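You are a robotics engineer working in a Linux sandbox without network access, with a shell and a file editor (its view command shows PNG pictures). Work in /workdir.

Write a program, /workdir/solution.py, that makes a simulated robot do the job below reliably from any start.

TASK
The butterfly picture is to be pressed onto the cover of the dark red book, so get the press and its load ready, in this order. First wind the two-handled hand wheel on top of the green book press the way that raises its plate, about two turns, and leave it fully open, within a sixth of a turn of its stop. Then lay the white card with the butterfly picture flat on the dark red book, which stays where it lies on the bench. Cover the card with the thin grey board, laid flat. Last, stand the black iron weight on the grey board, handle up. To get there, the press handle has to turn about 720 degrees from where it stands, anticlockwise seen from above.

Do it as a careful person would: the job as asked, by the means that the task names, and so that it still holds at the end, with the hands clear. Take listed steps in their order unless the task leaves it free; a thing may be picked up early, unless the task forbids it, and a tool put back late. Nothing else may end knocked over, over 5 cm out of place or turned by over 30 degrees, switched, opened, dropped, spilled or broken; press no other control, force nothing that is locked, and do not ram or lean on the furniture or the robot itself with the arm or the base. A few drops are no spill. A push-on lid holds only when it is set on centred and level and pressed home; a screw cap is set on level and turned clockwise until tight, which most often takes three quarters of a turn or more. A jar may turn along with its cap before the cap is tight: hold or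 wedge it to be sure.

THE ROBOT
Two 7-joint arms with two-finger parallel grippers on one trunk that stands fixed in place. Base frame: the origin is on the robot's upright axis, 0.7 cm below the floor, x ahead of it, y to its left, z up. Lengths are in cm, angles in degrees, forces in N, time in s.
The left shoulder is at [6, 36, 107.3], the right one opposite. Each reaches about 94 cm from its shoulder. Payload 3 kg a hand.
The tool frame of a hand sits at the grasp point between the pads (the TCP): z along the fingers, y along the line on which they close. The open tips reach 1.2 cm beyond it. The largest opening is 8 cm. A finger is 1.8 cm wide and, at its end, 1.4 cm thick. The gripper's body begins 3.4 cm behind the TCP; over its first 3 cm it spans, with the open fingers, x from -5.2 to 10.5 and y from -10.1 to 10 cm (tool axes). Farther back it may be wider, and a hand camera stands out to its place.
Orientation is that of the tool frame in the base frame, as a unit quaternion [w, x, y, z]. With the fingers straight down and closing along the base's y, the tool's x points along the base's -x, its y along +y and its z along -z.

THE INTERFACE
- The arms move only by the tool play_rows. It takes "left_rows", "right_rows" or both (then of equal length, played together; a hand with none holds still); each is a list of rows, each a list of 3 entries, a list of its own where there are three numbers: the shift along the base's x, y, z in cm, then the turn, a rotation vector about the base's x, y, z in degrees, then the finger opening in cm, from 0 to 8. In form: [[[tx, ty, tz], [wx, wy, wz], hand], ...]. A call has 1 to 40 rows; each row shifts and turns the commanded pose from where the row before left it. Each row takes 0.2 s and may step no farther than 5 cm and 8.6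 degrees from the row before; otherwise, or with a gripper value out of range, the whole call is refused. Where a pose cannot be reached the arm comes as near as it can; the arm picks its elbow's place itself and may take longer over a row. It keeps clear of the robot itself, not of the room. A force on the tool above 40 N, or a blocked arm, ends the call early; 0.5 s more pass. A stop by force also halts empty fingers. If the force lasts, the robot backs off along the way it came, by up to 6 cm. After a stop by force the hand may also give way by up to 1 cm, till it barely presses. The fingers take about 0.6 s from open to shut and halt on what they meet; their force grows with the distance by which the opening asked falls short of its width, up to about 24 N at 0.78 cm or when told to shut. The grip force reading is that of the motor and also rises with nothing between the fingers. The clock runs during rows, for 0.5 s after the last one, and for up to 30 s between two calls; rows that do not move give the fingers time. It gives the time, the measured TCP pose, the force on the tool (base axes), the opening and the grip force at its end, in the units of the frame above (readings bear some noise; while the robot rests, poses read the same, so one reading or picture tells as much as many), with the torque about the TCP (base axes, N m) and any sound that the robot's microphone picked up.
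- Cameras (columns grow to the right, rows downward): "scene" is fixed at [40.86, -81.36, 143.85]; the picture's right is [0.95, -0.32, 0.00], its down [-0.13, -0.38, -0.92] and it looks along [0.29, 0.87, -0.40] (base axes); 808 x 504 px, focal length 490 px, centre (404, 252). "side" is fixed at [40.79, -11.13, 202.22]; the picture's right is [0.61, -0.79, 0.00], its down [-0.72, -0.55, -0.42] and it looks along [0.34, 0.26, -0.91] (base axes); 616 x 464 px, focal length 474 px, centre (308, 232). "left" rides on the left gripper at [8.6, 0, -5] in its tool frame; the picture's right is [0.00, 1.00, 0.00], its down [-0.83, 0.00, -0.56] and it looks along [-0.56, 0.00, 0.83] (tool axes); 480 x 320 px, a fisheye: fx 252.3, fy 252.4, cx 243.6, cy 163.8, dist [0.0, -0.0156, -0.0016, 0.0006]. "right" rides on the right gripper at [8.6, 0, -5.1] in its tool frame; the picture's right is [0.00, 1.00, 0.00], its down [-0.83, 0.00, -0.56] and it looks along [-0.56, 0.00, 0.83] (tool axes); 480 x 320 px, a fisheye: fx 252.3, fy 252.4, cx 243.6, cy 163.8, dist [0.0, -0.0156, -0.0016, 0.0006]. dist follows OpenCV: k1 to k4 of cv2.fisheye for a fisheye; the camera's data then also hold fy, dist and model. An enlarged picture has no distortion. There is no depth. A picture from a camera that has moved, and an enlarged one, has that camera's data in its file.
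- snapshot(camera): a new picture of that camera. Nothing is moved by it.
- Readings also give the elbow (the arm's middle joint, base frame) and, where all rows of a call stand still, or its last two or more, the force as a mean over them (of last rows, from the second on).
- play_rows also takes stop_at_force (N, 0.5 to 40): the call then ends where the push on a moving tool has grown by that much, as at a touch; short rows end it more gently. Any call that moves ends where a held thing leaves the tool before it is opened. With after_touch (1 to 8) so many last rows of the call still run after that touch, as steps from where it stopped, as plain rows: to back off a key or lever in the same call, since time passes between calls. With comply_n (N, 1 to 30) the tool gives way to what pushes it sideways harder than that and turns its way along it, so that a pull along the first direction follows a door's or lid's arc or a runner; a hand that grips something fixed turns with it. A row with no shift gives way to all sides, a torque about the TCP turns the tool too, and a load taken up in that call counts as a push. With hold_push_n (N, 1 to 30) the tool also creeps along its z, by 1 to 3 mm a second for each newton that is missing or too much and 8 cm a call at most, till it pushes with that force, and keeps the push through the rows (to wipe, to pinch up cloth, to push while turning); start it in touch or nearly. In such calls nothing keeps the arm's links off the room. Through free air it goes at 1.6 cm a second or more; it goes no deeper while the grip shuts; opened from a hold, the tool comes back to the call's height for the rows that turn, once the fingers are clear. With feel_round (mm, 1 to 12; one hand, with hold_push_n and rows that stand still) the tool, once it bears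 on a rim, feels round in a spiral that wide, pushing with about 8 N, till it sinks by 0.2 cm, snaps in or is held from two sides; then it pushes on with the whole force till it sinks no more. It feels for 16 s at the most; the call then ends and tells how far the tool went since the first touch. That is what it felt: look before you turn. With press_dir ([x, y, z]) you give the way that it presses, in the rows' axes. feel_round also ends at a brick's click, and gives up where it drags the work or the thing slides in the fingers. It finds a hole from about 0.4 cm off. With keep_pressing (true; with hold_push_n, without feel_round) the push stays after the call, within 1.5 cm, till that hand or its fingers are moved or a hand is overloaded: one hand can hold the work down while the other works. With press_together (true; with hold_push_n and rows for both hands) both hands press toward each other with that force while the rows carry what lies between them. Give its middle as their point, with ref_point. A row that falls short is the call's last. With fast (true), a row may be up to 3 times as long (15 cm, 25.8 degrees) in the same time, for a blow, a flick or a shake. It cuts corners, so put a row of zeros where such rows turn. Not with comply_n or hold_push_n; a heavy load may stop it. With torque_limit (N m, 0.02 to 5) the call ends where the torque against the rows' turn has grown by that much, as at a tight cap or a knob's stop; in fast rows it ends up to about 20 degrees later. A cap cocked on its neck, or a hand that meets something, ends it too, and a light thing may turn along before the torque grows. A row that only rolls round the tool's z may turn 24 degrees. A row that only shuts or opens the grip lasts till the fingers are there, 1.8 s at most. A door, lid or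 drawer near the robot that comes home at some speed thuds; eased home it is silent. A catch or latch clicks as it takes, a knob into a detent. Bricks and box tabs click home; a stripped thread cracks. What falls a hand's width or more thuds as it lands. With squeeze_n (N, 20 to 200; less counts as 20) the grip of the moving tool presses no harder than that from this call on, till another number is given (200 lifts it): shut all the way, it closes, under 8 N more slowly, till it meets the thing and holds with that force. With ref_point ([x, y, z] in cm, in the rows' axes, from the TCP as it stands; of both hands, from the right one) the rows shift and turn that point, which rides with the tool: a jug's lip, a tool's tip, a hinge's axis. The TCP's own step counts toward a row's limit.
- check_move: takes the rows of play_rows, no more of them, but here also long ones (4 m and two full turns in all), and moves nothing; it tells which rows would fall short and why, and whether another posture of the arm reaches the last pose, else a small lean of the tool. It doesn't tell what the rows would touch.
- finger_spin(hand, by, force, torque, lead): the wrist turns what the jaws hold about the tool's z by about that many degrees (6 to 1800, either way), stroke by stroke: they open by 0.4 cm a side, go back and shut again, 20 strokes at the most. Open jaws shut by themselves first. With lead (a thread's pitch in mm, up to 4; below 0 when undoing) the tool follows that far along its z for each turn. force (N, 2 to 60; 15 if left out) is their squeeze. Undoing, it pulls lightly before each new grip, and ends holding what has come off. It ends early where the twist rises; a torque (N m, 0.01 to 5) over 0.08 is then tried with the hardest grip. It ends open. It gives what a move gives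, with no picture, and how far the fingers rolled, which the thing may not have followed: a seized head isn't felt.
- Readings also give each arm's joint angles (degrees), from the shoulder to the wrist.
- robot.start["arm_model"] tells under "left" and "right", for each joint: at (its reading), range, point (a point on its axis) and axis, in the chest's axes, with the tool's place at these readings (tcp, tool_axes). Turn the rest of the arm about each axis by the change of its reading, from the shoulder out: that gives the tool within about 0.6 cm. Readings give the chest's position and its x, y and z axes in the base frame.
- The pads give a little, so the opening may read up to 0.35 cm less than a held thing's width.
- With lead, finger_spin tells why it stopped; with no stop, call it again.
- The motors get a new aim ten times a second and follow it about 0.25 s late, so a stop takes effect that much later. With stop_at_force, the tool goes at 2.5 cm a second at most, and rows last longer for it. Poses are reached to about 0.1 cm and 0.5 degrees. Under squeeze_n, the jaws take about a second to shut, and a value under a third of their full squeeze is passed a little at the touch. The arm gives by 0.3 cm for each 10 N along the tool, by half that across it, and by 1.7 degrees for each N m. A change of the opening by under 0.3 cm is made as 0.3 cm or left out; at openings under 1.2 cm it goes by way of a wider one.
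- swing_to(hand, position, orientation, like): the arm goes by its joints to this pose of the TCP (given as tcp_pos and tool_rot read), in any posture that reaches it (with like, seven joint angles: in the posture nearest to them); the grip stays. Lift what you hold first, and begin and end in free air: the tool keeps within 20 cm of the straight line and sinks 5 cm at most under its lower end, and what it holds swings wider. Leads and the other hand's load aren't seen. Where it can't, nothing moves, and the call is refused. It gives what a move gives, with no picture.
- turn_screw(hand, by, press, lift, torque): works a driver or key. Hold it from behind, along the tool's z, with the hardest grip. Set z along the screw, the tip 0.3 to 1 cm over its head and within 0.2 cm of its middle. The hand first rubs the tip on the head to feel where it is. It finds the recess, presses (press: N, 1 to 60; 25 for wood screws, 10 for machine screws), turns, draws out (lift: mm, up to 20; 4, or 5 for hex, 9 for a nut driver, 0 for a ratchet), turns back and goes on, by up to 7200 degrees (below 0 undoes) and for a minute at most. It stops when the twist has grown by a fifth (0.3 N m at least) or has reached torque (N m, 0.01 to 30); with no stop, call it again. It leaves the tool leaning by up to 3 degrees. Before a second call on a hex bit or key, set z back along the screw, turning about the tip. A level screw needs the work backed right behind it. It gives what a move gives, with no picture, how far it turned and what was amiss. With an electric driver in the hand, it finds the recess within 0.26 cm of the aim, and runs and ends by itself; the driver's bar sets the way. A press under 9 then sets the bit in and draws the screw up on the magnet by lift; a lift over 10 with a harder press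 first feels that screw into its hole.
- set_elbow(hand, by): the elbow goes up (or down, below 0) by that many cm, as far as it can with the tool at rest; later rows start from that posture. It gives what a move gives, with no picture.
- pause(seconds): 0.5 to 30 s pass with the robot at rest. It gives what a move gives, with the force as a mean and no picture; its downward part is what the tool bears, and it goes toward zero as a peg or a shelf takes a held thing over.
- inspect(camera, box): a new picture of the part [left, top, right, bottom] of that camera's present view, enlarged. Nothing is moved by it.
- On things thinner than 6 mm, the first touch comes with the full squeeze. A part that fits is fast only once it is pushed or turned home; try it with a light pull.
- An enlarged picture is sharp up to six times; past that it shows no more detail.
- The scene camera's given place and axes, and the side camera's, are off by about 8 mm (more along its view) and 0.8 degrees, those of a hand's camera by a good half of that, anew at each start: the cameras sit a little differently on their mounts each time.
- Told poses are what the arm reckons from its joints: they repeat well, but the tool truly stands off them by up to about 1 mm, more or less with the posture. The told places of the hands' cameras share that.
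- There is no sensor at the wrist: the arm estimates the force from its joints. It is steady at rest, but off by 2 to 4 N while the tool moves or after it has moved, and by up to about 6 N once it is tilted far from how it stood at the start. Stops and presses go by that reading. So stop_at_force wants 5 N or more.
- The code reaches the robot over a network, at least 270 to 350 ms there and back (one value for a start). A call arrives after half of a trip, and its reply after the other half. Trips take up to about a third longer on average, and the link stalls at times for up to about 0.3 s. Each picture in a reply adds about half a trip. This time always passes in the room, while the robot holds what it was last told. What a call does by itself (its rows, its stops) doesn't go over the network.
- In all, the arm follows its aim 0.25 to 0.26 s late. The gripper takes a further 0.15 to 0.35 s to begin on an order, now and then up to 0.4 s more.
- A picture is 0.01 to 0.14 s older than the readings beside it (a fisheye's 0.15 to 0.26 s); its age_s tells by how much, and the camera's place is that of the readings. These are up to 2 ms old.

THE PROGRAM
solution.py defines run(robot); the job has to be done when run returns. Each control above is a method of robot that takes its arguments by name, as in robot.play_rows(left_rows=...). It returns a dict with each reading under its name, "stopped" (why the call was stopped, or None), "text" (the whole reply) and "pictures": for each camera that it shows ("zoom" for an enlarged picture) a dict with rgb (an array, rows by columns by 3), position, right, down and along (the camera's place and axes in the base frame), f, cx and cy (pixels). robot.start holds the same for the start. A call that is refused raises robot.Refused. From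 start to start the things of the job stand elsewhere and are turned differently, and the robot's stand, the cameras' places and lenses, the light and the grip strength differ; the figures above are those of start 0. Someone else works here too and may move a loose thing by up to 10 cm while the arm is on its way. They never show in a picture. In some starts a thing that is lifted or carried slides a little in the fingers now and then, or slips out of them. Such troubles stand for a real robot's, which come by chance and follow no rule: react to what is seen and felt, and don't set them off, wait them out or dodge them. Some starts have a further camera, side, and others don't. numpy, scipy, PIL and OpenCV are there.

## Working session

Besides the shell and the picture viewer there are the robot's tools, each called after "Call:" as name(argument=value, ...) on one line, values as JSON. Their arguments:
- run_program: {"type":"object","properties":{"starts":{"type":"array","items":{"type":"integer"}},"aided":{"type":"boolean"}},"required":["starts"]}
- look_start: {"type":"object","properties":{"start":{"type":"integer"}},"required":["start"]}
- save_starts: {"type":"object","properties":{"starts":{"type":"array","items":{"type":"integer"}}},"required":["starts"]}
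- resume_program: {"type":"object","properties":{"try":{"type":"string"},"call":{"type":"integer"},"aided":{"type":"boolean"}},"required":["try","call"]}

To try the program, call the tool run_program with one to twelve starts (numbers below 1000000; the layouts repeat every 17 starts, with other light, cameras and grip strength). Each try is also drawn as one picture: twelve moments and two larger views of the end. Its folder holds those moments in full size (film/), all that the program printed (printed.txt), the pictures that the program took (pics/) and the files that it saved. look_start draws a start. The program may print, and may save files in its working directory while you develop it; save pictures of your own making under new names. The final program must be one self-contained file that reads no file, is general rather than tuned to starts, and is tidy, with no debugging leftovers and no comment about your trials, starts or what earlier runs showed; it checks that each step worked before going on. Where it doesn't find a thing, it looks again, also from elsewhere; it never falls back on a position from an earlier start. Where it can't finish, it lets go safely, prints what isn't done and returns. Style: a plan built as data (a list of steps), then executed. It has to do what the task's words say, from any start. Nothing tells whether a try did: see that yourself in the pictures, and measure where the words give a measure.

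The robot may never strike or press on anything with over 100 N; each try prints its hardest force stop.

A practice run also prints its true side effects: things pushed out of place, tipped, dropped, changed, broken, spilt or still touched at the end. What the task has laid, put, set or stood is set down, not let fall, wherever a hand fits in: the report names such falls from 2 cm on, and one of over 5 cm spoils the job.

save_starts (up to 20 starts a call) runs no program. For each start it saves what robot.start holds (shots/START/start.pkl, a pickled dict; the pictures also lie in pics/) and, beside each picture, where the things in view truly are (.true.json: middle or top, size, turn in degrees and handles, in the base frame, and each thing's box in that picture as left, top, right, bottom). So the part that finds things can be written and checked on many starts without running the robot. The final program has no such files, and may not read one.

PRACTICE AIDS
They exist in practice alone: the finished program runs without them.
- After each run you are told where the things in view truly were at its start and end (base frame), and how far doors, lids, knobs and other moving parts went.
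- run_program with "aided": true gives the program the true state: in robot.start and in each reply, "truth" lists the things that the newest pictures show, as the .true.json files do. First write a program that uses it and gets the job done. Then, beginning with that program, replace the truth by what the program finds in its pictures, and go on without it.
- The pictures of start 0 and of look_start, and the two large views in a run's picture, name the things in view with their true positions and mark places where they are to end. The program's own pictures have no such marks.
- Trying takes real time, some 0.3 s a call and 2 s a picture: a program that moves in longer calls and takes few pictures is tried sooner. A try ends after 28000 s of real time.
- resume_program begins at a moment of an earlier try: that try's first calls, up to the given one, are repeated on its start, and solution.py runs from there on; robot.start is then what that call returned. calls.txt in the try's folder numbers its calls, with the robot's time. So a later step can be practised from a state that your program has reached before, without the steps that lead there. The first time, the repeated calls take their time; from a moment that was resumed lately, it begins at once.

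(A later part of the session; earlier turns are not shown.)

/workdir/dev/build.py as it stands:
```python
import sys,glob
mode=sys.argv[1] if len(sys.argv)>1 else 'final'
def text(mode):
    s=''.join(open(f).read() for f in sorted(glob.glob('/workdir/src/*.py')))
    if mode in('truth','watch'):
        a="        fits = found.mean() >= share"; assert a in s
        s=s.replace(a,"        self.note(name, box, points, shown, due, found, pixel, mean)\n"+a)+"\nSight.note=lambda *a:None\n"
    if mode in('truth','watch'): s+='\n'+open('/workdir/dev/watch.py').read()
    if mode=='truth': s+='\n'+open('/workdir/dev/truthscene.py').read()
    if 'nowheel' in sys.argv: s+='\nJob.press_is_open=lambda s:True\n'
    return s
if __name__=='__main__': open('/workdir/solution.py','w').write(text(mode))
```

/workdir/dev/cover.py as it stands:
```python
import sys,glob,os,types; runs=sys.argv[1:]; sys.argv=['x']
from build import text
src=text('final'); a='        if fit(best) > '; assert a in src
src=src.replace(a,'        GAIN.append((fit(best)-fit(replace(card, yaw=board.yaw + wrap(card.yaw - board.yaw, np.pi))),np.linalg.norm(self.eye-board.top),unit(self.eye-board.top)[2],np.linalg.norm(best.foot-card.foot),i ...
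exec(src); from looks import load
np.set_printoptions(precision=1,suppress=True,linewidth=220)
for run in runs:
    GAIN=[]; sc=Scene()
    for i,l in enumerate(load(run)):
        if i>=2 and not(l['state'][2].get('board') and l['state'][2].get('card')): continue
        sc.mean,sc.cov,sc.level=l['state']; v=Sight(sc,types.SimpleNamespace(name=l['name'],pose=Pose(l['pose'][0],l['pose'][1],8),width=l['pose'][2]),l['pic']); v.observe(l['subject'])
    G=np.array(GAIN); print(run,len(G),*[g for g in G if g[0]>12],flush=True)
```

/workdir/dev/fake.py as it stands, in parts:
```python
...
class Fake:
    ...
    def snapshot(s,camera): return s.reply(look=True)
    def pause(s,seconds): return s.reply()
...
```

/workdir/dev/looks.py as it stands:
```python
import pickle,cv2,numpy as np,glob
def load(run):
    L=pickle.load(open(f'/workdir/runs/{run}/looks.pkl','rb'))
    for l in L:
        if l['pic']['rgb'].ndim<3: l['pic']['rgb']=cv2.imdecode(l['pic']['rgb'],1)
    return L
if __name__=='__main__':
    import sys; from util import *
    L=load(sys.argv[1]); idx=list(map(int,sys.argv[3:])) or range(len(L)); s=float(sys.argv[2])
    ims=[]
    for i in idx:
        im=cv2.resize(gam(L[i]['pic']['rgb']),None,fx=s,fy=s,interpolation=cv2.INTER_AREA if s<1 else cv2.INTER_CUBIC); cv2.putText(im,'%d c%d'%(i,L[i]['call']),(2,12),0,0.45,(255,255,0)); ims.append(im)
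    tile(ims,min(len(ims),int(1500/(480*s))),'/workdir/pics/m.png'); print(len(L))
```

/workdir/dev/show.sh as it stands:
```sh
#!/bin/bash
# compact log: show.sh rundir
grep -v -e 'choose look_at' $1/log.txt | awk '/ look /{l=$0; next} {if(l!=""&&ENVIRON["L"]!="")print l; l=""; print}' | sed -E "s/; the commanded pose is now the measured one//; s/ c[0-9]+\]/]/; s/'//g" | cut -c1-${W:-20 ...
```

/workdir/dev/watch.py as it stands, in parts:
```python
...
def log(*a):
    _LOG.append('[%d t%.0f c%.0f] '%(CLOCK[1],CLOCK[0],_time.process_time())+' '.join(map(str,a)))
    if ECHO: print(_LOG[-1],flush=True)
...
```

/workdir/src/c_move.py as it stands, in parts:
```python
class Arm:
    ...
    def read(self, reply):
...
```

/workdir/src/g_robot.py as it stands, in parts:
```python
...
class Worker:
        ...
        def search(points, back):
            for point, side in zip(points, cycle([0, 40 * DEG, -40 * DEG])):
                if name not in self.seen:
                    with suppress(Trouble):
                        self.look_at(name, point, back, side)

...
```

Call:
run_program(starts=[24,25,51,52,53,54,55,56,57,60,61,62], aided=true)

```text
start 24: the program ran to its end; ended at 710 s after 279 calls; force stops 0; side effects: none; picture: runs/035_start24/film.png
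truly, at the start (base frame, cm): press handle middle [44.5, 78.4, 109.7], turned to 720.0 degrees (shut 0.0, open 2340.0); mounted butterfly drawing middle [37.2, 58.9, 82.5], turned 135.0 degrees; red book middle [59.8, 51.8, 84.1], turned 135.0 degrees; cover board middle [78.2, 41.1, 82.5], turned -55.0 degrees; iron weight middle [75.0, 62.5, 86.2], turned 164.0 degrees
truly, at the end (base frame, cm): press handle middle [44.5, 78.4, 111.7], turned to 0.3 degrees (shut 0.0, open 2340.0); mounted butterfly drawing middle [60.0, 52.1, 85.8], turned 47.0 degrees; red book middle [59.8, 51.8, 84.1], turned 135.0 degrees; cover board middle [60.0, 52.2, 86.0], turned -43.0 degrees; iron weight middle [60.0, 52.3, 90.0], turned 166.0 degrees
truly, parts that move: press handle turns from 0 (shut) to 2340 (open) degrees: 720 at the start, 0 to 720 on the way, 0.3 at the end; press platen slides from 0 (shut) to 65 (open) mm: 20 at the start, 0 to 20 on the way, 0 at the end; left bench drawer slides from 0 (shut) to 320 (open) mm: 0 at the start, 0 to 0 on the way, 0 at the end; right bench drawer slides from 0 (shut) to 320 (open) mm: 0 at the start, 0 to 0 on the way, 0 at the end
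Done: find the press and its load
Done: wind the press fully open
Done: lay the card on the book
Done: cover the card with the board
Done: stand the weight on the board
Done: take the hands clear

start 25: the program ran to its end; ended at 670 s after 277 calls; force stops 0; side effects: none; picture: runs/035_start25/film.png
truly, at the start (base frame, cm): press handle middle [37.6, 79.5, 110.2], turned to 720.0 degrees (shut 0.0, open 2340.0); mounted butterfly drawing middle [33.5, 56.4, 83.0], turned 142.0 degrees; red book middle [59.2, 59.0, 84.6], turned 151.0 degrees; cover board middle [66.0, 34.6, 83.0], turned 129.0 degrees; iron weight middle [75.8, 56.9, 86.7], turned -134.0 degrees
truly, at the end (base frame, cm): press handle middle [37.6, 79.5, 112.2], turned to 0.1 degrees (shut 0.0, open 2340.0); mounted butterfly drawing middle [59.2, 58.7, 86.4], turned 151.0 degrees; red book middle [59.2, 59.0, 84.6], turned 151.0 degrees; cover board middle [59.2, 58.7, 86.6], turned -119.0 degrees; iron weight middle [59.1, 58.6, 90.5], turned 153.0 degrees
truly, parts that move: press handle turns from 0 (shut) to 2340 (open) degrees: 720 at the start, 0 to 720.3 on the way, 0.1 at the end; press platen slides from 0 (shut) to 65 (open) mm: 20 at the start, 0 to 20 on the way, 0 at the end; left bench drawer slides from 0 (shut) to 320 (open) mm: 47.4 at the start, 47.4 to 47.4 on the way, 47.4 at the end; right bench drawer slides from 0 (shut) to 320 (open) mm: 0 at the start, 0 to 0 on the way, 0 at the end
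Done: find the press and its load
Done: wind the press fully open
Done: lay the card on the book
Done: cover the card with the board
Done: stand the weight on the board
Done: take the hands clear

start 51: the program ran to its end; ended at 614 s after 251 calls; force stops 0; side effects: none; picture: runs/035_start51/film.png
truly, at the start (base frame, cm): press handle middle [83.0, 26.0, 110.0], turned to 720.0 degrees (shut 0.0, open 2340.0); mounted butterfly drawing middle [64.0, 18.7, 82.7], turned 90.0 degrees; red book middle [75.0, -2.3, 84.4], turned 90.0 degrees; cover board middle [66.7, -21.8, 82.8], turned 156.0 degrees; iron weight middle [80.7, -24.8, 86.5], turned -134.0 degrees
truly, at the end (base frame, cm): press handle middle [83.0, 26.0, 112.0], turned to 0.0 degrees (shut 0.0, open 2340.0); mounted butterfly drawing middle [74.6, -2.5, 86.1], turned 90.0 degrees; red book middle [75.0, -2.3, 84.4], turned 90.0 degrees; cover board middle [74.5, -2.5, 86.3], turned 180.0 degrees; iron weight middle [74.8, -2.4, 90.3], turned -91.0 degrees
truly, parts that move: press handle turns from 0 (shut) to 2340 (open) degrees: 720 at the start, 0 to 720.2 on the way, 0 at the end; press platen slides from 0 (shut) to 65 (open) mm: 20 at the start, 0 to 20 on the way, 0 at the end; left bench drawer slides from 0 (shut) to 320 (open) mm: 0 at the start, 0 to 0 on the way, 0 at the end; right bench drawer slides from 0 (shut) to 320 (open) mm: 0 at the start, 0 to 0 on the way, 0 at the end
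Done: find the press and its load
Done: wind the press fully open
Done: lay the card on the book
Done: cover the card with the board
stand the weight on the board: the weight has moved
Done: stand the weight on the board
Done: take the hands clear

start 52: the program ran to its end; ended at 8 s after 4 calls; force stops 0; side effects: none; picture: runs/035_start52/film.png
truly, at the start (base frame, cm): press handle middle [81.9, 15.7, 109.9], turned to 720.0 degrees (shut 0.0, open 2340.0); mounted butterfly drawing middle [62.5, 6.2, 82.6], turned 87.0 degrees; red book middle [70.9, -12.5, 84.2], turned 84.0 degrees; cover board middle [60.8, -34.7, 82.7], turned -97.0 degrees; iron weight middle [90.8, -21.6, 86.4], turned -95.0 degrees
truly, at the end (base frame, cm): press handle middle [81.9, 15.7, 109.9], turned to 720.0 degrees (shut 0.0, open 2340.0); mounted butterfly drawing middle [62.5, 6.2, 82.6], turned 87.0 degrees; red book middle [70.9, -12.5, 84.2], turned 84.0 degrees; cover board middle [60.8, -34.7, 82.7], turned -97.0 degrees; iron weight middle [90.8, -21.6, 86.4], turned -95.0 degrees
truly, parts that move: press handle turns from 0 (shut) to 2340 (open) degrees: 720 at the start, 720 to 720 on the way, 720 at the end
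find the press and its load: the card is not to be seen
Done: take the hands clear
Not done: find the press and its load; wind the press fully open; lay the card on the book; cover the card with the board; stand the weight on the board

start 53: the program ran to its end; ended at 652 s after 264 calls; force stops 0; side effects: none; picture: runs/035_start53/film.png
truly, at the start (base frame, cm): press handle middle [89.3, 15.5, 108.4], turned to 720.0 degrees (shut 0.0, open 2340.0); mounted butterfly drawing middle [69.6, 8.6, 81.1], turned 84.0 degrees; red book middle [75.3, -14.5, 82.7], turned -4.0 degrees; cover board middle [70.8, -30.8, 81.2], turned 85.0 degrees; iron weight middle [89.7, -27.5, 84.9], turned -10.0 degrees
truly, at the end (base frame, cm): press handle middle [89.3, 15.5, 110.4], turned to 0.0 degrees (shut 0.0, open 2340.0); mounted butterfly drawing middle [75.4, -14.6, 84.5], turned 86.0 degrees; red book middle [75.3, -14.5, 82.7], turned -4.0 degrees; cover board middle [75.4, -14.7, 84.7], turned 176.0 degrees; iron weight middle [75.3, -14.8, 88.6], turned -92.0 degrees
truly, parts that move: press handle turns from 0 (shut) to 2340 (open) degrees: 720 at the start, -0 to 720.1 on the way, 0 at the end; press platen slides from 0 (shut) to 65 (open) mm: 20 at the start, 0 to 20 on the way, 0 at the end; left bench drawer slides from 0 (shut) to 320 (open) mm: 0 at the start, 0 to 0 on the way, 0 at the end; right bench drawer slides from 0 (shut) to 320 (open) mm: 0 at the start, 0 to 0 on the way, 0 at the end
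Done: find the press and its load
Done: wind the press fully open
Done: lay the card on the book
Done: cover the card with the board
stand the weight on the board: the weight is not seen where it was
Done: stand the weight on the board
Done: take the hands clear

start 54: the program ran to its end; ended at 644 s after 283 calls; force stops 0; side effects: none; picture: runs/035_start54/film.png
truly, at the start (base frame, cm): press handle middle [87.1, 13.3, 109.9], turned to 720.0 degrees (shut 0.0, open 2340.0); mounted butterfly drawing middle [67.3, 7.4, 82.7], turned 84.0 degrees; red book middle [76.0, -14.7, 84.3], turned 84.0 degrees; cover board middle [66.5, -35.3, 82.7], turned 86.0 degrees; iron weight middle [82.3, -29.5, 86.4], turned -34.0 degrees
truly, at the end (base frame, cm): press handle middle [87.1, 13.3, 111.9], turned to 0.2 degrees (shut 0.0, open 2340.0); mounted butterfly drawing middle [77.0, -15.4, 86.1], turned 77.0 degrees; red book middle [76.0, -14.7, 84.3], turned 84.0 degrees; cover board middle [75.8, -14.8, 86.3], turned 174.0 degrees; iron weight middle [75.9, -14.8, 90.2], turned -96.0 degrees
truly, parts that move: press handle turns from 0 (shut) to 2340 (open) degrees: 720 at the start, 0.2 to 720.1 on the way, 0.2 at the end; press platen slides from 0 (shut) to 65 (open) mm: 20 at the start, 0 to 20 on the way, 0 at the end; left bench drawer slides from 0 (shut) to 320 (open) mm: 48.7 at the start, 48.7 to 48.7 on the way, 48.7 at the end; right bench drawer slides from 0 (shut) to 320 (open) mm: 33.2 at the start, 33.2 to 33.2 on the way, 33.2 at the end
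Done: find the press and its load
Done: wind the press fully open
Done: lay the card on the book
Done: cover the card with the board
Done: stand the weight on the board
Done: take the hands clear

start 55: the program ran to its end; ended at 596 s after 240 calls; force stops 0; side effects: none; picture: runs/035_start55/film.png
truly, at the start (base frame, cm): press handle middle [86.8, 20.7, 108.8], turned to 720.0 degrees (shut 0.0, open 2340.0); mounted butterfly drawing middle [67.2, 13.7, 81.5], turned 86.0 degrees; red book middle [76.6, -8.1, 83.1], turned 86.0 degrees; cover board middle [73.8, -26.9, 81.6], turned -176.0 degrees; iron weight middle [88.1, -30.2, 85.3], turned -68.0 degrees
truly, at the end (base frame, cm): press handle middle [86.8, 20.7, 110.8], turned to 0.2 degrees (shut 0.0, open 2340.0); mounted butterfly drawing middle [76.2, -7.9, 84.9], turned 86.0 degrees; red book middle [76.6, -8.1, 83.1], turned 86.0 degrees; cover board middle [76.1, -8.0, 85.1], turned 176.0 degrees; iron weight middle [76.0, -7.8, 89.0], turned -94.0 degrees
truly, parts that move: press handle turns from 0 (shut) to 2340 (open) degrees: 720 at the start, 0.1 to 720 on the way, 0.2 at the end; press platen slides from 0 (shut) to 65 (open) mm: 20 at the start, 0 to 20 on the way, 0 at the end; left bench drawer slides from 0 (shut) to 320 (open) mm: 0 at the start, 0 to 0 on the way, 0 at the end; right bench drawer slides from 0 (shut) to 320 (open) mm: 0 at the start, 0 to 0 on the way, 0 at the end
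Done: find the press and its load
Done: wind the press fully open
Done: lay the card on the book
Done: cover the card with the board
Done: stand the weight on the board
Done: take the hands clear

start 56: the program ran to its end; ended at 607 s after 261 calls; force stops 0; side effects: none; picture: runs/035_start56/film.png
truly, at the start (base frame, cm): press handle middle [82.6, 16.4, 108.9], turned to 720.0 degrees (shut 0.0, open 2340.0); mounted butterfly drawing middle [62.7, 18.7, 81.6], turned 96.0 degrees; red book middle [72.0, -12.5, 83.2], turned 85.0 degrees; cover board middle [57.9, -29.7, 81.7], turned 173.0 degrees; iron weight middle [72.1, -35.7, 85.4], turned -133.0 degrees
truly, at the end (base frame, cm): press handle middle [82.6, 16.4, 110.9], turned to 0.0 degrees (shut 0.0, open 2340.0); mounted butterfly drawing middle [71.5, -12.4, 85.0], turned 85.0 degrees; red book middle [72.0, -12.5, 83.2], turned 85.0 degrees; cover board middle [71.4, -12.5, 85.2], turned 175.0 degrees; iron weight middle [71.6, -12.5, 89.1], turned -95.0 degrees
truly, parts that move: press handle turns from 0 (shut) to 2340 (open) degrees: 720 at the start, 0 to 720.1 on the way, 0 at the end; press platen slides from 0 (shut) to 65 (open) mm: 20 at the start, 0 to 20 on the way, 0 at the end; left bench drawer slides from 0 (shut) to 320 (open) mm: 27.6 at the start, 27.6 to 27.6 on the way, 27.6 at the end; right bench drawer slides from 0 (shut) to 320 (open) mm: 0 at the start, 0 to 0 on the way, 0 at the end
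Done: find the press and its load
Done: wind the press fully open
Done: lay the card on the book
Done: cover the card with the board
Done: stand the weight on the board
Done: take the hands clear

start 57: the program ran to its end; ended at 624 s after 263 calls; force stops 0; side effects: none; picture: runs/035_start57/film.png
truly, at the start (base frame, cm): press handle middle [77.2, 32.5, 110.2], turned to 720.0 degrees (shut 0.0, open 2340.0); mounted butterfly drawing middle [59.2, 21.3, 82.9], turned 95.0 degrees; red book middle [67.5, 1.0, 84.6], turned 95.0 degrees; cover board middle [72.4, -16.7, 83.0], turned -2.0 degrees; iron weight middle [85.7, -18.0, 86.7], turned 141.0 degrees; press platen middle [77.2, 32.5, 91.2], slid to 2.0 (shut 0.0, open 6.5)
truly, at the end (base frame, cm): press handle middle [77.2, 32.5, 112.2], turned to 0.0 degrees (shut 0.0, open 2340.0); mounted butterfly drawing middle [67.1, 0.8, 86.3], turned 95.0 degrees; red book middle [67.5, 1.0, 84.6], turned 95.0 degrees; cover board middle [67.1, 0.8, 86.5], turned 5.0 degrees; iron weight middle [67.1, 1.0, 90.5], turned 97.0 degrees
truly, parts that move: press handle turns from 0 (shut) to 2340 (open) degrees: 720 at the start, 0 to 720.1 on the way, 0 at the end; press platen slides from 0 (shut) to 65 (open) mm: 20 at the start, 0 to 20 on the way, 0 at the end; left bench drawer slides from 0 (shut) to 320 (open) mm: 0 at the start, 0 to 0 on the way, 0 at the end; right bench drawer slides from 0 (shut) to 320 (open) mm: 0 at the start, 0 to 0 on the way, 0 at the end
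Done: find the press and its load
Done: wind the press fully open
Done: lay the card on the book
Done: cover the card with the board
Done: stand the weight on the board
Done: take the hands clear

start 60: the program ran to its end; ended at 658 s after 273 calls; force stops 0; side effects: none; picture: runs/035_start60/film.png
truly, at the start (base frame, cm): press handle middle [79.7, 25.9, 110.0], turned to 720.0 degrees (shut 0.0, open 2340.0); mounted butterfly drawing middle [60.8, 17.6, 82.7], turned 91.0 degrees; red book middle [68.3, -7.5, 84.4], turned 92.0 degrees; cover board middle [66.2, -21.4, 82.8], turned 91.0 degrees; iron weight middle [93.9, -9.5, 86.5], turned -135.0 degrees
truly, at the end (base frame, cm): press handle middle [79.7, 25.9, 112.0], turned to 0.0 degrees (shut 0.0, open 2340.0); mounted butterfly drawing middle [68.1, -7.6, 86.1], turned 92.0 degrees; red book middle [68.3, -7.5, 84.4], turned 92.0 degrees; cover board middle [68.1, -7.7, 86.3], turned -178.0 degrees; iron weight middle [68.2, -7.7, 90.3], turned -88.0 degrees
truly, parts that move: press handle turns from 0 (shut) to 2340 (open) degrees: 720 at the start, 0 to 720 on the way, 0 at the end; press platen slides from 0 (shut) to 65 (open) mm: 20 at the start, 0 to 20 on the way, 0 at the end; left bench drawer slides from 0 (shut) to 320 (open) mm: 0 at the start, 0 to 0 on the way, 0 at the end; right bench drawer slides from 0 (shut) to 320 (open) mm: 0 at the start, 0 to 0 on the way, 0 at the end
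Done: find the press and its load
Done: wind the press fully open
Done: lay the card on the book
Done: cover the card with the board
stand the weight on the board: the weight is not seen where it was
Done: stand the weight on the board
Done: take the hands clear

start 61: the program ran to its end; ended at 625 s after 249 calls; force stops 0; side effects: none; picture: runs/035_start61/film.png
truly, at the start (base frame, cm): press handle middle [83.0, 18.7, 109.2], turned to 720.0 degrees (shut 0.0, open 2340.0); mounted butterfly drawing middle [63.5, 11.5, 81.9], turned 86.0 degrees; red book middle [81.7, -14.5, 83.5], turned -89.0 degrees; cover board middle [62.0, -31.1, 82.0], turned -97.0 degrees; iron weight middle [79.9, -34.2, 85.7], turned -100.0 degrees
truly, at the end (base frame, cm): press handle middle [83.0, 18.7, 111.2], turned to 0.0 degrees (shut 0.0, open 2340.0); mounted butterfly drawing middle [81.2, -14.5, 85.3], turned 91.0 degrees; red book middle [81.8, -14.5, 83.5], turned -89.0 degrees; cover board middle [81.1, -14.5, 85.5], turned -180.0 degrees; iron weight middle [81.2, -14.4, 89.5], turned -90.0 degrees
truly, parts that move: press handle turns from 0 (shut) to 2340 (open) degrees: 720 at the start, 0 to 720.1 on the way, 0 at the end; press platen slides from 0 (shut) to 65 (open) mm: 20 at the start, 0 to 20 on the way, 0 at the end; left bench drawer slides from 0 (shut) to 320 (open) mm: 0 at the start, 0 to 0 on the way, 0 at the end; right bench drawer slides from 0 (shut) to 320 (open) mm: 0 at the start, 0 to 0 on the way, 0 at the end
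Done: find the press and its load
Done: wind the press fully open
Done: lay the card on the book
Done: cover the card with the board
Done: stand the weight on the board
Done: take the hands clear

start 62: the program ran to its end; ended at 610 s after 247 calls; force stops 0; side effects: none; picture: runs/035_start62/film.png
truly, at the start (base frame, cm): press handle middle [82.1, 28.5, 108.8], turned to 720.0 degrees (shut 0.0, open 2340.0); mounted butterfly drawing middle [64.0, 16.5, 81.6], turned 104.0 degrees; red book middle [76.6, -1.8, 83.2], turned 95.0 degrees; cover board middle [75.8, -21.4, 81.6], turned 170.0 degrees; iron weight middle [93.7, -19.9, 85.3], turned -19.0 degrees
truly, at the end (base frame, cm): press handle middle [82.1, 28.5, 110.8], turned to 0.0 degrees (shut 0.0, open 2340.0); mounted butterfly drawing middle [76.0, -1.8, 85.0], turned 95.0 degrees; red book middle [76.6, -1.8, 83.2], turned 95.0 degrees; cover board middle [75.9, -1.7, 85.2], turned -175.0 degrees; iron weight middle [75.8, -1.7, 89.1], turned 6.0 degrees
truly, parts that move: press handle turns from 0 (shut) to 2340 (open) degrees: 720 at the start, 0 to 720 on the way, 0 at the end; press platen slides from 0 (shut) to 65 (open) mm: 20 at the start, 0 to 20 on the way, 0 at the end; left bench drawer slides from 0 (shut) to 320 (open) mm: 31.9 at the start, 31.9 to 31.9 on the way, 31.9 at the end; right bench drawer slides from 0 (shut) to 320 (open) mm: 0 at the start, 0 to 0 on the way, 0 at the end
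Done: find the press and its load
Done: wind the press fully open
Done: lay the card on the book
Done: cover the card with the board
Done: stand the weight on the board
Done: take the hands clear
```

```bash
cd /workdir; cut -c1-200 runs/035_start52/log.txt | head -8; L=1 dev/show.sh runs/035_start54 | sed -E 's/ (book|weight)\([^]]*\]//g' | sed -n '/carried card/,$p' | grep -v choose | cut -c1-150; cd dev; python - <<'E'
from looks import load
L=load('035_start54'); last=None
for i,l in enumerate(L):
    x=[(l['truth'][n]['centre'],l['truth'][n]['yaw']) for n in('card','board')]
    if x!=last: print(i,l['call'],x)
    last=x
E
python looks.py 035_start52 1.4
```

```text
[1 t0 c2]  look left book(4.93 15.05 0.00 -89.6)e[0.51 -0.23 -0.33 0.2]
[2 t0 c2]  look right book(5.03 15.13 0.00 -89.8)e[0.46 -0.00 0.06 0.1]
[2 t0 c2]  choose look_at None
[2 t0 c2]  choose look_at None
[2 t0 c2]  choose look_at None
[2 t0 c2]  choose look_at None
[2 t0 c2]  choose look_at None
[2 t0 c2]  choose look_at None
[188 t432]  carried card 0.16 36.7 [-1.6 -2.6  0. ] to (13.42 -29.01 3.40 -90.0)
[192 t440]  look right card(14.17 -29.09 3.40 -89.7)e[-0.02 -0.04 -0.04 0.3]
[192 t440] slide card (14.17 -29.09 3.40 -89.7) -> (16.79 -29.05 3.40 90.0)
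[198 t456]  look right card(14.16 -29.03 3.40 -89.7)e[-0.01 0.01 -0.03 0.2]
[198 t456]  touched card 0.02
[199 t459]  dragged [-5.3 -0.5  7.8] z -0.01
[202 t463]  look right board(9.62 -50.61 0.00 2.0)e[-0.00 -0.08 -0.03 -0.1] card(15.47 -29.01 3.40 -89.8)e[-0.01 0.08 -0.03 0.2] weight(24.80 -43.07
[202 t463] slide card (15.47 -29.01 3.40 -89.8) -> (16.79 -29.01 3.40 -90.0)
[208 t475]  look right card(15.46 -29.00 3.40 -89.8)e[-0.02 0.09 -0.04 0.2]
[208 t475]  touched card 0.05
[209 t477]  dragged [-3.7  0.9  9.8] z -0.03
[212 t482]  look right board(9.62 -50.61 0.00 1.9)e[-0.00 -0.10 -0.03 -0.1] card(16.11 -28.98 3.40 -89.8)e[-0.07 0.03 -0.03 0.1] weight(24.79 -43.0
[212 t482] slide card (16.11 -28.98 3.40 -89.8) -> (16.79 -28.99 3.40 90.0)
[218 t493]  look right card(16.10 -28.96 3.40 -89.8)e[-0.08 0.05 -0.03 0.2]
[218 t493]  touched card 0.02
[219 t495]  dragged [-3.5  0.   7.4] z -0.01
[222 t498]  look right board(9.62 -50.61 0.00 1.9)e[-0.00 -0.11 -0.03 -0.1] card(16.78 -28.99 3.40 -89.9)e[-0.01 0.04 -0.03 0.1] weight(24.78 -43.0
[222 t498] slide board (9.62 -50.61 0.00 1.9) -> (1.90 -47.61 0.00 67.5)
[228 t519]  look right board(9.63 -50.60 0.00 2.0)e[0.05 -0.05 -0.05 -0.0]
[228 t519]  touched board 0.03
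[230 t532]  dragged [ 2.  -1.9  5.9] z -0.01
[233 t536]  look right board(1.70 -47.56 0.00 60.9)e[-0.02 0.02 -0.05 -0.1]
[233 t536] transfer board
[239 t544]  look right board(1.70 -47.58 0.00 60.8)e[-0.03 -0.00 -0.06 -0.2]
[243 t561]  carried board 0.16 36.7 [-2.1 -1.8 -0.1] to (13.67 -29.23 3.55 89.4)
[247 t569]  look right board(16.11 -29.36 3.55 -89.8)e[0.02 0.10 -0.00 0.2]
[247 t569] slide board (16.11 -29.36 3.55 -89.8) -> (16.80 -29.05 3.55 -89.9)
[255 t588]  look right board(16.13 -29.38 3.55 -89.6)e[0.05 0.08 -0.01 0.3]
[255 t588]  touched board 0.02
[256 t589]  dragged [-3.3 -1.1  6.4] z -0.01
[259 t593]  look right board(16.70 -29.13 3.55 89.9)e[0.03 0.07 -0.00 -0.2]
[259 t593] stand
[265 t602]  look right
[269 t614]  carried weight 0.0 28.3 [  0.8   0.  -13.5] to (16.59 -29.09 3.80 89.5)
[273 t624]  drew back 4.4 4.4 [ 1.2  1.5 -0.9]
[275 t626]  look right board(16.68 -29.17 3.55 89.9)e[-0.01 0.03 0.00 -0.2]
[278 t634]  drew back 8.0 8.0 [ 0.5  1.1 -1.9]
[283 t644] TRUE card[-1.07  0.59  3.4 ]83/0 board[0.31 1.3  0.1 ]7/0 weight[-0.01  0.1   0.3 ]0/0 wheel 0.2
[283 t644] end
0 1 [([67.3, 7.4, 82.7], 84.0), ([66.5, -35.3, 82.7], 86.0)]
16 173 [([67.4, 7.4, 82.7], 84.0), ([66.5, -35.3, 82.7], 86.0)]
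17 177 [([63.5, 7.9, 82.7], 84.0), ([66.5, -35.3, 82.7], 86.0)]
20 192 [([73.3, -14.4, 86.1], 84.0), ([66.5, -35.3, 82.7], 86.0)]
23 202 [([74.6, -14.6, 86.1], 84.0), ([66.5, -35.3, 82.7], 86.0)]
26 212 [([75.3, -14.6, 86.1], 84.0), ([66.5, -35.3, 82.7], 86.0)]
29 222 [([75.9, -14.7, 86.1], 84.0), ([66.5, -35.3, 82.7], 86.0)]
32 233 [([75.9, -14.7, 86.1], 84.0), ([59.0, -31.5, 82.7], 145.0)]
35 247 [([77.0, -15.4, 86.1], 77.0), ([75.2, -15.0, 86.3], 174.0)]
38 259 [([77.0, -15.4, 86.1], 77.0), ([75.8, -14.8, 86.3], 174.0)]
2
```

View /workdir/pics/m.png

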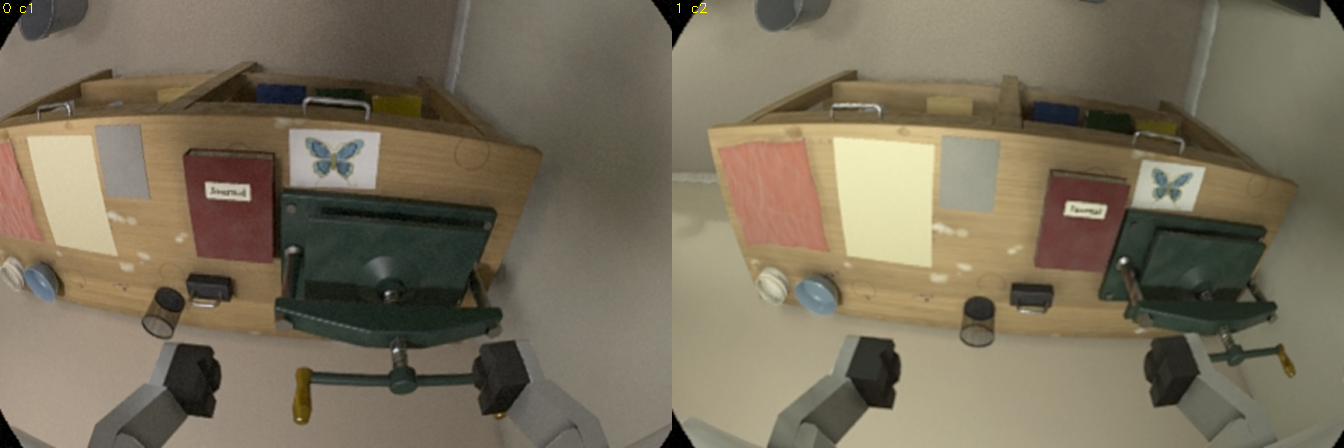

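```bash
cd /workdir/dev; export OMP_NUM_THREADS=1; sed -i 's/if g\[0\]>12/if g[0]>float(os.environ.get("T",12))/' cover.py; T=-99 python cover.py 035_start54; python looks.py 035_start54 1.0 34 35 36 38 39 41; sed -n '240,247p' ../runs/035_start54/calls.txt; cat seeall.py
```

```text
035_start54 4 [15.9 27.9  0.9  0.4 36. ] [ 0.4 27.5  0.9  0.2 38. ] [21.5 28.5  0.9  1.4 39. ] [27.1 32.3  1.   1.2 41. ]
42
240 550.9 s play_rows
241 552.5 s play_rows
242 553.5 s play_rows
243 561.2 s play_rows
244 562.6 s play_rows
245 567.0 s play_rows
246 569.4 s play_rows
247 569.7 s snapshot
import sys; B=sys.argv[1:]
from see import *
import io,contextlib,re
runs=B or ['012_start0']+['015_start%d'%i for i in (1,2,7,8,9,13)]
for run in runs:
    f=io.StringIO()
    with contextlib.redirect_stdout(f): sc,P,E,_=replay(run)
    lines=f.getvalue().split('\n')
    miss=['%s:%s'%(l.split()[0],m) for l in lines for m in re.findall(r'\(((?:CAR|BOA|WEI|WHE)[^)]*)\)',l) if not re.search(r' (\d+)/(\d+)',m) or int(re.search(r'/(\d+)',m)[1])>20]
    print(run,'z',lines[7].split()[3] if len(lines)>8 else '',lines[-2].split()[3],'clutter',*['%d(%.0f %.0f)'%(b.size[2],*P.local(b.foot)[:2]) for b in sc.clutter]); print('   miss',*miss)
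    o=[]
    for n in('press','wheel')+LOOSE:
        e=np.array([x[:1]+x[2:] for x in E if x[1]==n and (x[0]>=7 or run.isdigit())])
        if len(e): d=np.hypot(e[:,1],e[:,2]); k=d.argmax(); o.append('%s %.2f/%.2f@%d y%.1f'%(n[:3],np.median(d),d.max(),e[k,0],abs(e[:,4]).max())+('!%s'%e[e[:,5]>30,0].astype(int) if (e[:,5]>30).any() else ''))
    print('  ',' | '.join(o))
for n in LOOSE:
    for ok in(1,0):
        a=np.array([f[2:] for f in FACE if f[0]==n and f[1]==ok])
        if len(a): print(n,ok,len(a),np.percentile(a,[0,5,50,95,100],axis=0).T.round(2).tolist())
```

View /workdir/pics/m.png

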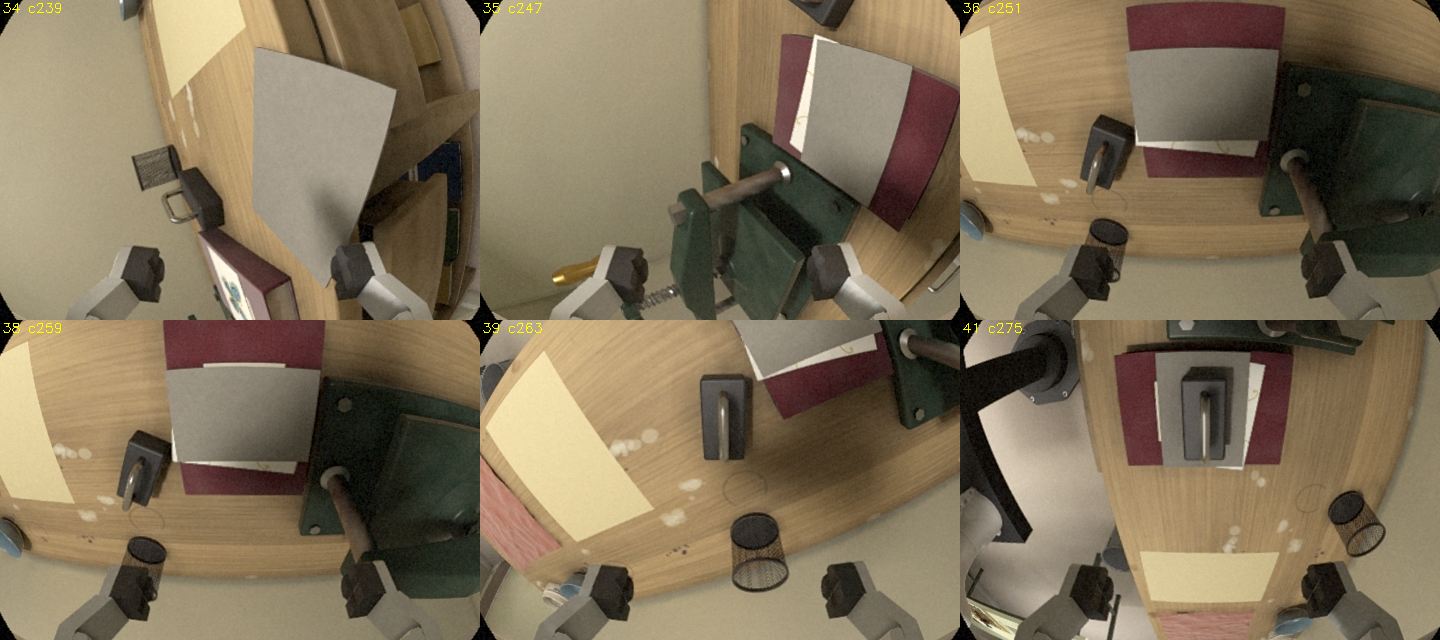

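```bash
cd /workdir; grep -h -e "carried card" -e "carried board" runs/0{18,20,26,28,35}_*/log.txt | awk '{print $5,$6}' | sort | uniq -c | tr '\n' ';'; echo; for d in runs/0{18,20,26,28,35}_*; do python - $d <<'E'
import sys,re,numpy as np
L=open(sys.argv[1]+'/log.txt').read().split('\n')
for i,l in enumerate(L):
    m=re.search(r'carried (card|board) (\S+) (\S+) .* to \((\S+) (\S+) \S+ (\S+)\)',l)
    if m:
        n=next((x for x in (re.search(m[1]+r'\((\S+) (\S+) \S+ (\S+)\)',k) for k in L[i+1:i+6]) if x),None)
        if n:
            d=np.hypot(float(n[1])-float(m[4]),float(n[2])-float(m[5])); a=(float(n[3])-float(m[6])+90)%180-90
            if d>1.25 or abs(a)>3: print(sys.argv[1],m[1],m[2],m[3],'%.1f %.0f'%(d,a))
E
done
cat > solution.py <<'E'
import numpy as np
from scipy.spatial.transform import Rotation
def run(robot):
    s=robot.snapshot(camera='right'); r=robot.pause(seconds=0.5)
    t=[x for x in s['truth'] if 'cover' in x['name']][0]
    w,x,y,z=r['right_tool_rot']; R=Rotation.from_quat([x,y,z,w]).as_matrix()
    print(np.round((np.array(t['centre'])-r['right_tcp_pos'])@R,2),t['tilt'],t['foot_top_z'],r['right_width'])
E
grep "choose transfer_way" runs/035_start54/log.txt | tail -1
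```

```text
      1 board 0.16;      1 board 0.17;      1 board 0.19;      1 board 0.23;     14 board 0.24;     18 board 0.25;      6 board 0.26;      2 card 0.07;      1 card 0.09;      1 card 0.1;      2 card 0.11;      3 card 0.14;     14 card 0.15;     13 card 0.16;      6 card 0.17;
runs/018_start10 board 0.25 24.9 4.4 10
runs/018_start15 board 0.24 34.7 1.3 1
runs/018_start18 board 0.24 31.9 1.5 1
runs/018_start25 board 0.25 40.4 1.5 -5
runs/020_start36 board 0.25 28.6 4.3 -1
runs/020_start39 card 0.11 19.9 1.4 0
runs/020_start43 board 0.24 38.3 1.3 0
runs/028_start20 board 0.24 43.7 1.4 0
runs/028_start26 board 0.26 34.7 1.3 2
runs/035_start24 card 0.09 42.4 1.9 4
runs/035_start25 board 0.25 41.7 1.9 1
runs/035_start51 card 0.1 22.9 1.3 0
runs/035_start53 board 0.25 42.7 1.3 1
runs/035_start54 board 0.16 36.7 2.4 1
runs/035_start56 board 0.19 27.9 1.5 -2
runs/035_start57 board 0.17 38.7 2.0 2
[233 t536 c23]  choose transfer_way ('0.77', 'right', 'swing 88', 'None Hold(q3 a-1.9 s0 r-1) 0')
```

Call:
resume_program(try="035_start54", call=243, aided=true)

```text
start 54: the program ran to its end; ended at 563 s after 2 calls; force stops 0; side effects: greyboard is still touched; picture: runs/036_start54/film.png
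truly, at the start (base frame, cm): press handle middle [87.1, 13.3, 109.9], turned to 720.0 degrees (shut 0.0, open 2340.0); mounted butterfly drawing middle [67.3, 7.4, 82.7], turned 84.0 degrees; red book middle [76.0, -14.7, 84.3], turned 84.0 degrees; cover board middle [66.5, -35.3, 82.7], turned 86.0 degrees; iron weight middle [82.3, -29.5, 86.4], turned -34.0 degrees
truly, at the end (base frame, cm): press handle middle [87.1, 13.3, 111.9], turned to 0.2 degrees (shut 0.0, open 2340.0); mounted butterfly drawing middle [77.0, -15.4, 86.1], turned 77.0 degrees; red book middle [76.0, -14.7, 84.3], turned 84.0 degrees; cover board middle [74.9, -15.0, 89.1], turned 171.0 degrees; iron weight middle [82.3, -29.5, 86.4], turned -34.0 degrees; notebook middle [78.0, -15.3, 68.6], turned 86.0 degrees; left bench drawer middle [76.2, 2.6, 70.1], slid to 4.87 (shut 0.0, open 32.0); press platen middle [87.1, 13.3, 92.9], slid to 0.0 (shut 0.0, open 6.5); pen pot middle [101.8, -36.6, 87.5], turned 84.0 degrees; endpaper middle [72.6, -55.6, 82.6], its own corners [[85.8, -68.1, 82.6], [88.8, -47.3, 82.6], [59.4, -43.0, 82.6], [56.4, -63.8, 82.6]], 100% lying open
truly, parts that move: press handle turns from 0 (shut) to 2340 (open) degrees: 720 at the start, 0.2 to 720.1 on the way, 0.2 at the end; press platen slides from 0 (shut) to 65 (open) mm: 20 at the start, 0 to 20 on the way, 0 at the end; left bench drawer slides from 0 (shut) to 320 (open) mm: 48.7 at the start, 48.7 to 48.7 on the way, 48.7 at the end; right bench drawer slides from 0 (shut) to 320 (open) mm: 33.2 at the start, 33.2 to 33.2 on the way, 33.2 at the end
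[-1.61  0.02  5.86] 29 [86.1, 92.1] 0.16
```

Call:
resume_program(try="035_start54", call=242, aided=true)

```text
start 54: the program ran to its end; ended at 555 s after 2 calls; force stops 0; side effects: greyboard is still touched; picture: runs/037_start54/film.png
truly, at the start (base frame, cm): press handle middle [87.1, 13.3, 109.9], turned to 720.0 degrees (shut 0.0, open 2340.0); mounted butterfly drawing middle [67.3, 7.4, 82.7], turned 84.0 degrees; red book middle [76.0, -14.7, 84.3], turned 84.0 degrees; cover board middle [66.5, -35.3, 82.7], turned 86.0 degrees; iron weight middle [82.3, -29.5, 86.4], turned -34.0 degrees
truly, at the end (base frame, cm): press handle middle [87.1, 13.3, 111.9], turned to 0.2 degrees (shut 0.0, open 2340.0); mounted butterfly drawing middle [75.9, -14.7, 86.1], turned 84.0 degrees; red book middle [76.0, -14.7, 84.3], turned 84.0 degrees; cover board middle [59.9, -32.3, 86.0], turned 145.0 degrees; iron weight middle [82.3, -29.5, 86.4], turned -34.0 degrees; endpaper middle [72.6, -55.6, 82.6], its own corners [[85.8, -68.1, 82.6], [88.8, -47.3, 82.6], [59.4, -43.0, 82.6], [56.4, -63.8, 82.6]], 100% lying open; notebook middle [78.0, -15.3, 68.6], turned 86.0 degrees; right bench drawer middle [70.4, -64.6, 70.1], slid to 3.32 (shut 0.0, open 32.0); left bench drawer middle [76.2, 2.6, 70.1], slid to 4.87 (shut 0.0, open 32.0)
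truly, parts that move: press handle turns from 0 (shut) to 2340 (open) degrees: 720 at the start, 0.2 to 720.1 on the way, 0.2 at the end; press platen slides from 0 (shut) to 65 (open) mm: 20 at the start, 0 to 20 on the way, 0 at the end; left bench drawer slides from 0 (shut) to 320 (open) mm: 48.7 at the start, 48.7 to 48.7 on the way, 48.7 at the end; right bench drawer slides from 0 (shut) to 320 (open) mm: 33.2 at the start, 33.2 to 33.2 on the way, 33.2 at the end
[-1.84 -0.01  4.99] 30 [83.1, 88.9] 0.18
```

Call:
save_starts(starts=[52,200,201,202,203,204,205,206,207,208,209,210,211,212,213,214,215,216,217,218])

```text
shots/52: start.pkl, pics/000_scene.true.json, pics/000_right.true.json, pics/000_left.true.json, pics/000_side.true.json
shots/200: start.pkl, pics/000_scene.true.json, pics/000_right.true.json, pics/000_left.true.json, pics/000_side.true.json
shots/201: start.pkl, pics/000_scene.true.json, pics/000_right.true.json, pics/000_left.true.json, pics/000_side.true.json
shots/202: start.pkl, pics/000_scene.true.json, pics/000_right.true.json, pics/000_left.true.json, pics/000_side.true.json
shots/203: start.pkl, pics/000_scene.true.json, pics/000_right.true.json, pics/000_left.true.json, pics/000_side.true.json
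shots/204: start.pkl, pics/000_scene.true.json, pics/000_right.true.json, pics/000_left.true.json, pics/000_side.true.json
shots/205: start.pkl, pics/000_scene.true.json, pics/000_right.true.json, pics/000_left.true.json, pics/000_side.true.json
shots/206: start.pkl, pics/000_scene.true.json, pics/000_right.true.json, pics/000_left.true.json, pics/000_side.true.json
shots/207: start.pkl, pics/000_scene.true.json, pics/000_right.true.json, pics/000_left.true.json, pics/000_side.true.json
shots/208: start.pkl, pics/000_scene.true.json, pics/000_right.true.json, pics/000_left.true.json, pics/000_side.true.json
shots/209: start.pkl, pics/000_scene.true.json, pics/000_right.true.json, pics/000_left.true.json, pics/000_side.true.json
shots/210: start.pkl, pics/000_scene.true.json, pics/000_right.true.json, pics/000_left.true.json, pics/000_side.true.json
shots/211: start.pkl, pics/000_scene.true.json, pics/000_right.true.json, pics/000_left.true.json, pics/000_side.true.json
shots/212: start.pkl, pics/000_scene.true.json, pics/000_right.true.json, pics/000_left.true.json, pics/000_side.true.json
shots/213: start.pkl, pics/000_scene.true.json, pics/000_right.true.json, pics/000_left.true.json, pics/000_side.true.json
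shots/214: start.pkl, pics/000_scene.true.json, pics/000_right.true.json, pics/000_left.true.json, pics/000_side.true.json
shots/215: start.pkl, pics/000_scene.true.json, pics/000_right.true.json, pics/000_left.true.json, pics/000_side.true.json
shots/216: start.pkl, pics/000_scene.true.json, pics/000_right.true.json, pics/000_left.true.json, pics/000_side.true.json
shots/217: start.pkl, pics/000_scene.true.json, pics/000_right.true.json, pics/000_left.true.json, pics/000_side.true.json
shots/218: start.pkl, pics/000_scene.true.json, pics/000_right.true.json, pics/000_left.true.json, pics/000_side.true.json
```

```bash
cd /workdir; for r in 018_start10 020_start36; do L=1 dev/show.sh runs/$r | sed -E 's/ (book|weight)\([^]]*\]//g' | grep -B3 -A2 'carried board' | cut -c1-150; done; grep -l "card 0.07" runs/0*/log.txt; for i in $(seq 0 16); do echo $i $(grep -h -B1 "] transfer " /tmp/f/log_0_$i.txt | grep choose | sed -E "s/.*way \('([^']*)', '(.)[^H]*Hold\((.*)\).*\)/\1 \2 \3 |/"); done
```

```text
[211 t506]  choose transfer_way (0.84, left, , None Hold(q1 a2.0 s-15 r1) 3.14)
[211 t506] transfer board
[216 t518]  look left board(1.94 -51.10 0.00 -60.4)e[0.15 -0.01 0.18 -0.2]
[220 t537]  carried board 0.25 24.9 [-0.3 -2.   1.9] to (22.85 -33.60 3.55 -85.5)
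[224 t545]  look left board(18.50 -33.30 3.55 -75.6)e[0.15 0.16 0.43 -0.4]
[224 t545] slide board (18.50 -33.30 3.55 -75.6) -> (25.84 -33.37 3.55 -85.5)
[208 t518]  choose transfer_way (0.65, right, , None Hold(q0 a0.0 s15 r1) 3.14)
[208 t518] transfer board
[212 t525]  look right board(2.00 -57.31 0.00 0.2)e[0.10 -0.10 0.00 -0.3]
[216 t545]  carried board 0.25 28.6 [-3.   0.5 -1.2] to (14.49 -32.72 3.55 -88.3)
[220 t554]  look right board(14.71 -37.01 3.55 -89.6)e[0.01 0.08 -0.06 -0.1]
[220 t554] slide board (14.71 -37.01 3.55 -89.6) -> (14.45 -31.22 3.55 -88.3)
runs/012_start7/log.txt
runs/028_start26/log.txt
runs/035_start53/log.txt
runs/035_start60/log.txt
0 1.00 l q3 a0.0 s0 r1 | 0.90 l q1 a-1.6 s0 r1 |
1 0.94 l q3 a0.2 s0 r1 | 0.52 r q0 a-0.0 s30 r1 |
2 0.95 r q3 a-0.0 s0 r-1 | 0.73 r q2 a0.0 s30 r1 |
3 0.95 r q3 a0.0 s0 r-1 | 0.50 r q2 a1.4 s0 r1 |
4 0.95 r q3 a0.0 s0 r-1 | 0.93 l q1 a0.6 s0 r1 |
5 0.93 r q3 a0.7 s0 r-1 | 0.78 l q1 a-0.1 s0 r1 |
6 0.95 r q3 a-0.0 s0 r-1 | 0.93 l q3 a-0.5 s0 r1 |
7 0.71 l q0 a2.5 s0 r1 | 0.98 l q0 a-0.7 s0 r1 |
8 0.41 l q3 a1.4 s0 r1 | 0.75 l q2 a-0.1 s-15 r1 |
9 1.00 l q3 a0.0 s0 r1 | 0.73 r q2 a0.0 s30 r1 |
10 0.77 r q3 a-0.0 s0 r-1 | 0.70 l q1 a1.9 s0 r1 |
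11 0.93 r q3 a0.6 s0 r-1 | 0.78 r q1 a-1.0 s0 r-1 |
12 0.94 r q3 a-0.3 s0 r-1 | 0.94 l q1 a-0.3 s0 r1 |
13 0.99 l q3 a-0.0 s0 r1 | 0.74 r q2 a1.4 s15 r1 |
14 0.73 l q0 a2.5 s0 r1 | 0.96 l q0 a-1.4 s0 r1 |
15 0.95 r q3 a-0.0 s0 r-1 | 0.50 r q2 a0.0 s30 r1 |
16 0.93 r q1 a0.4 s0 r-1 | 0.84 l q3 a1.9 s-15 r1 |
```

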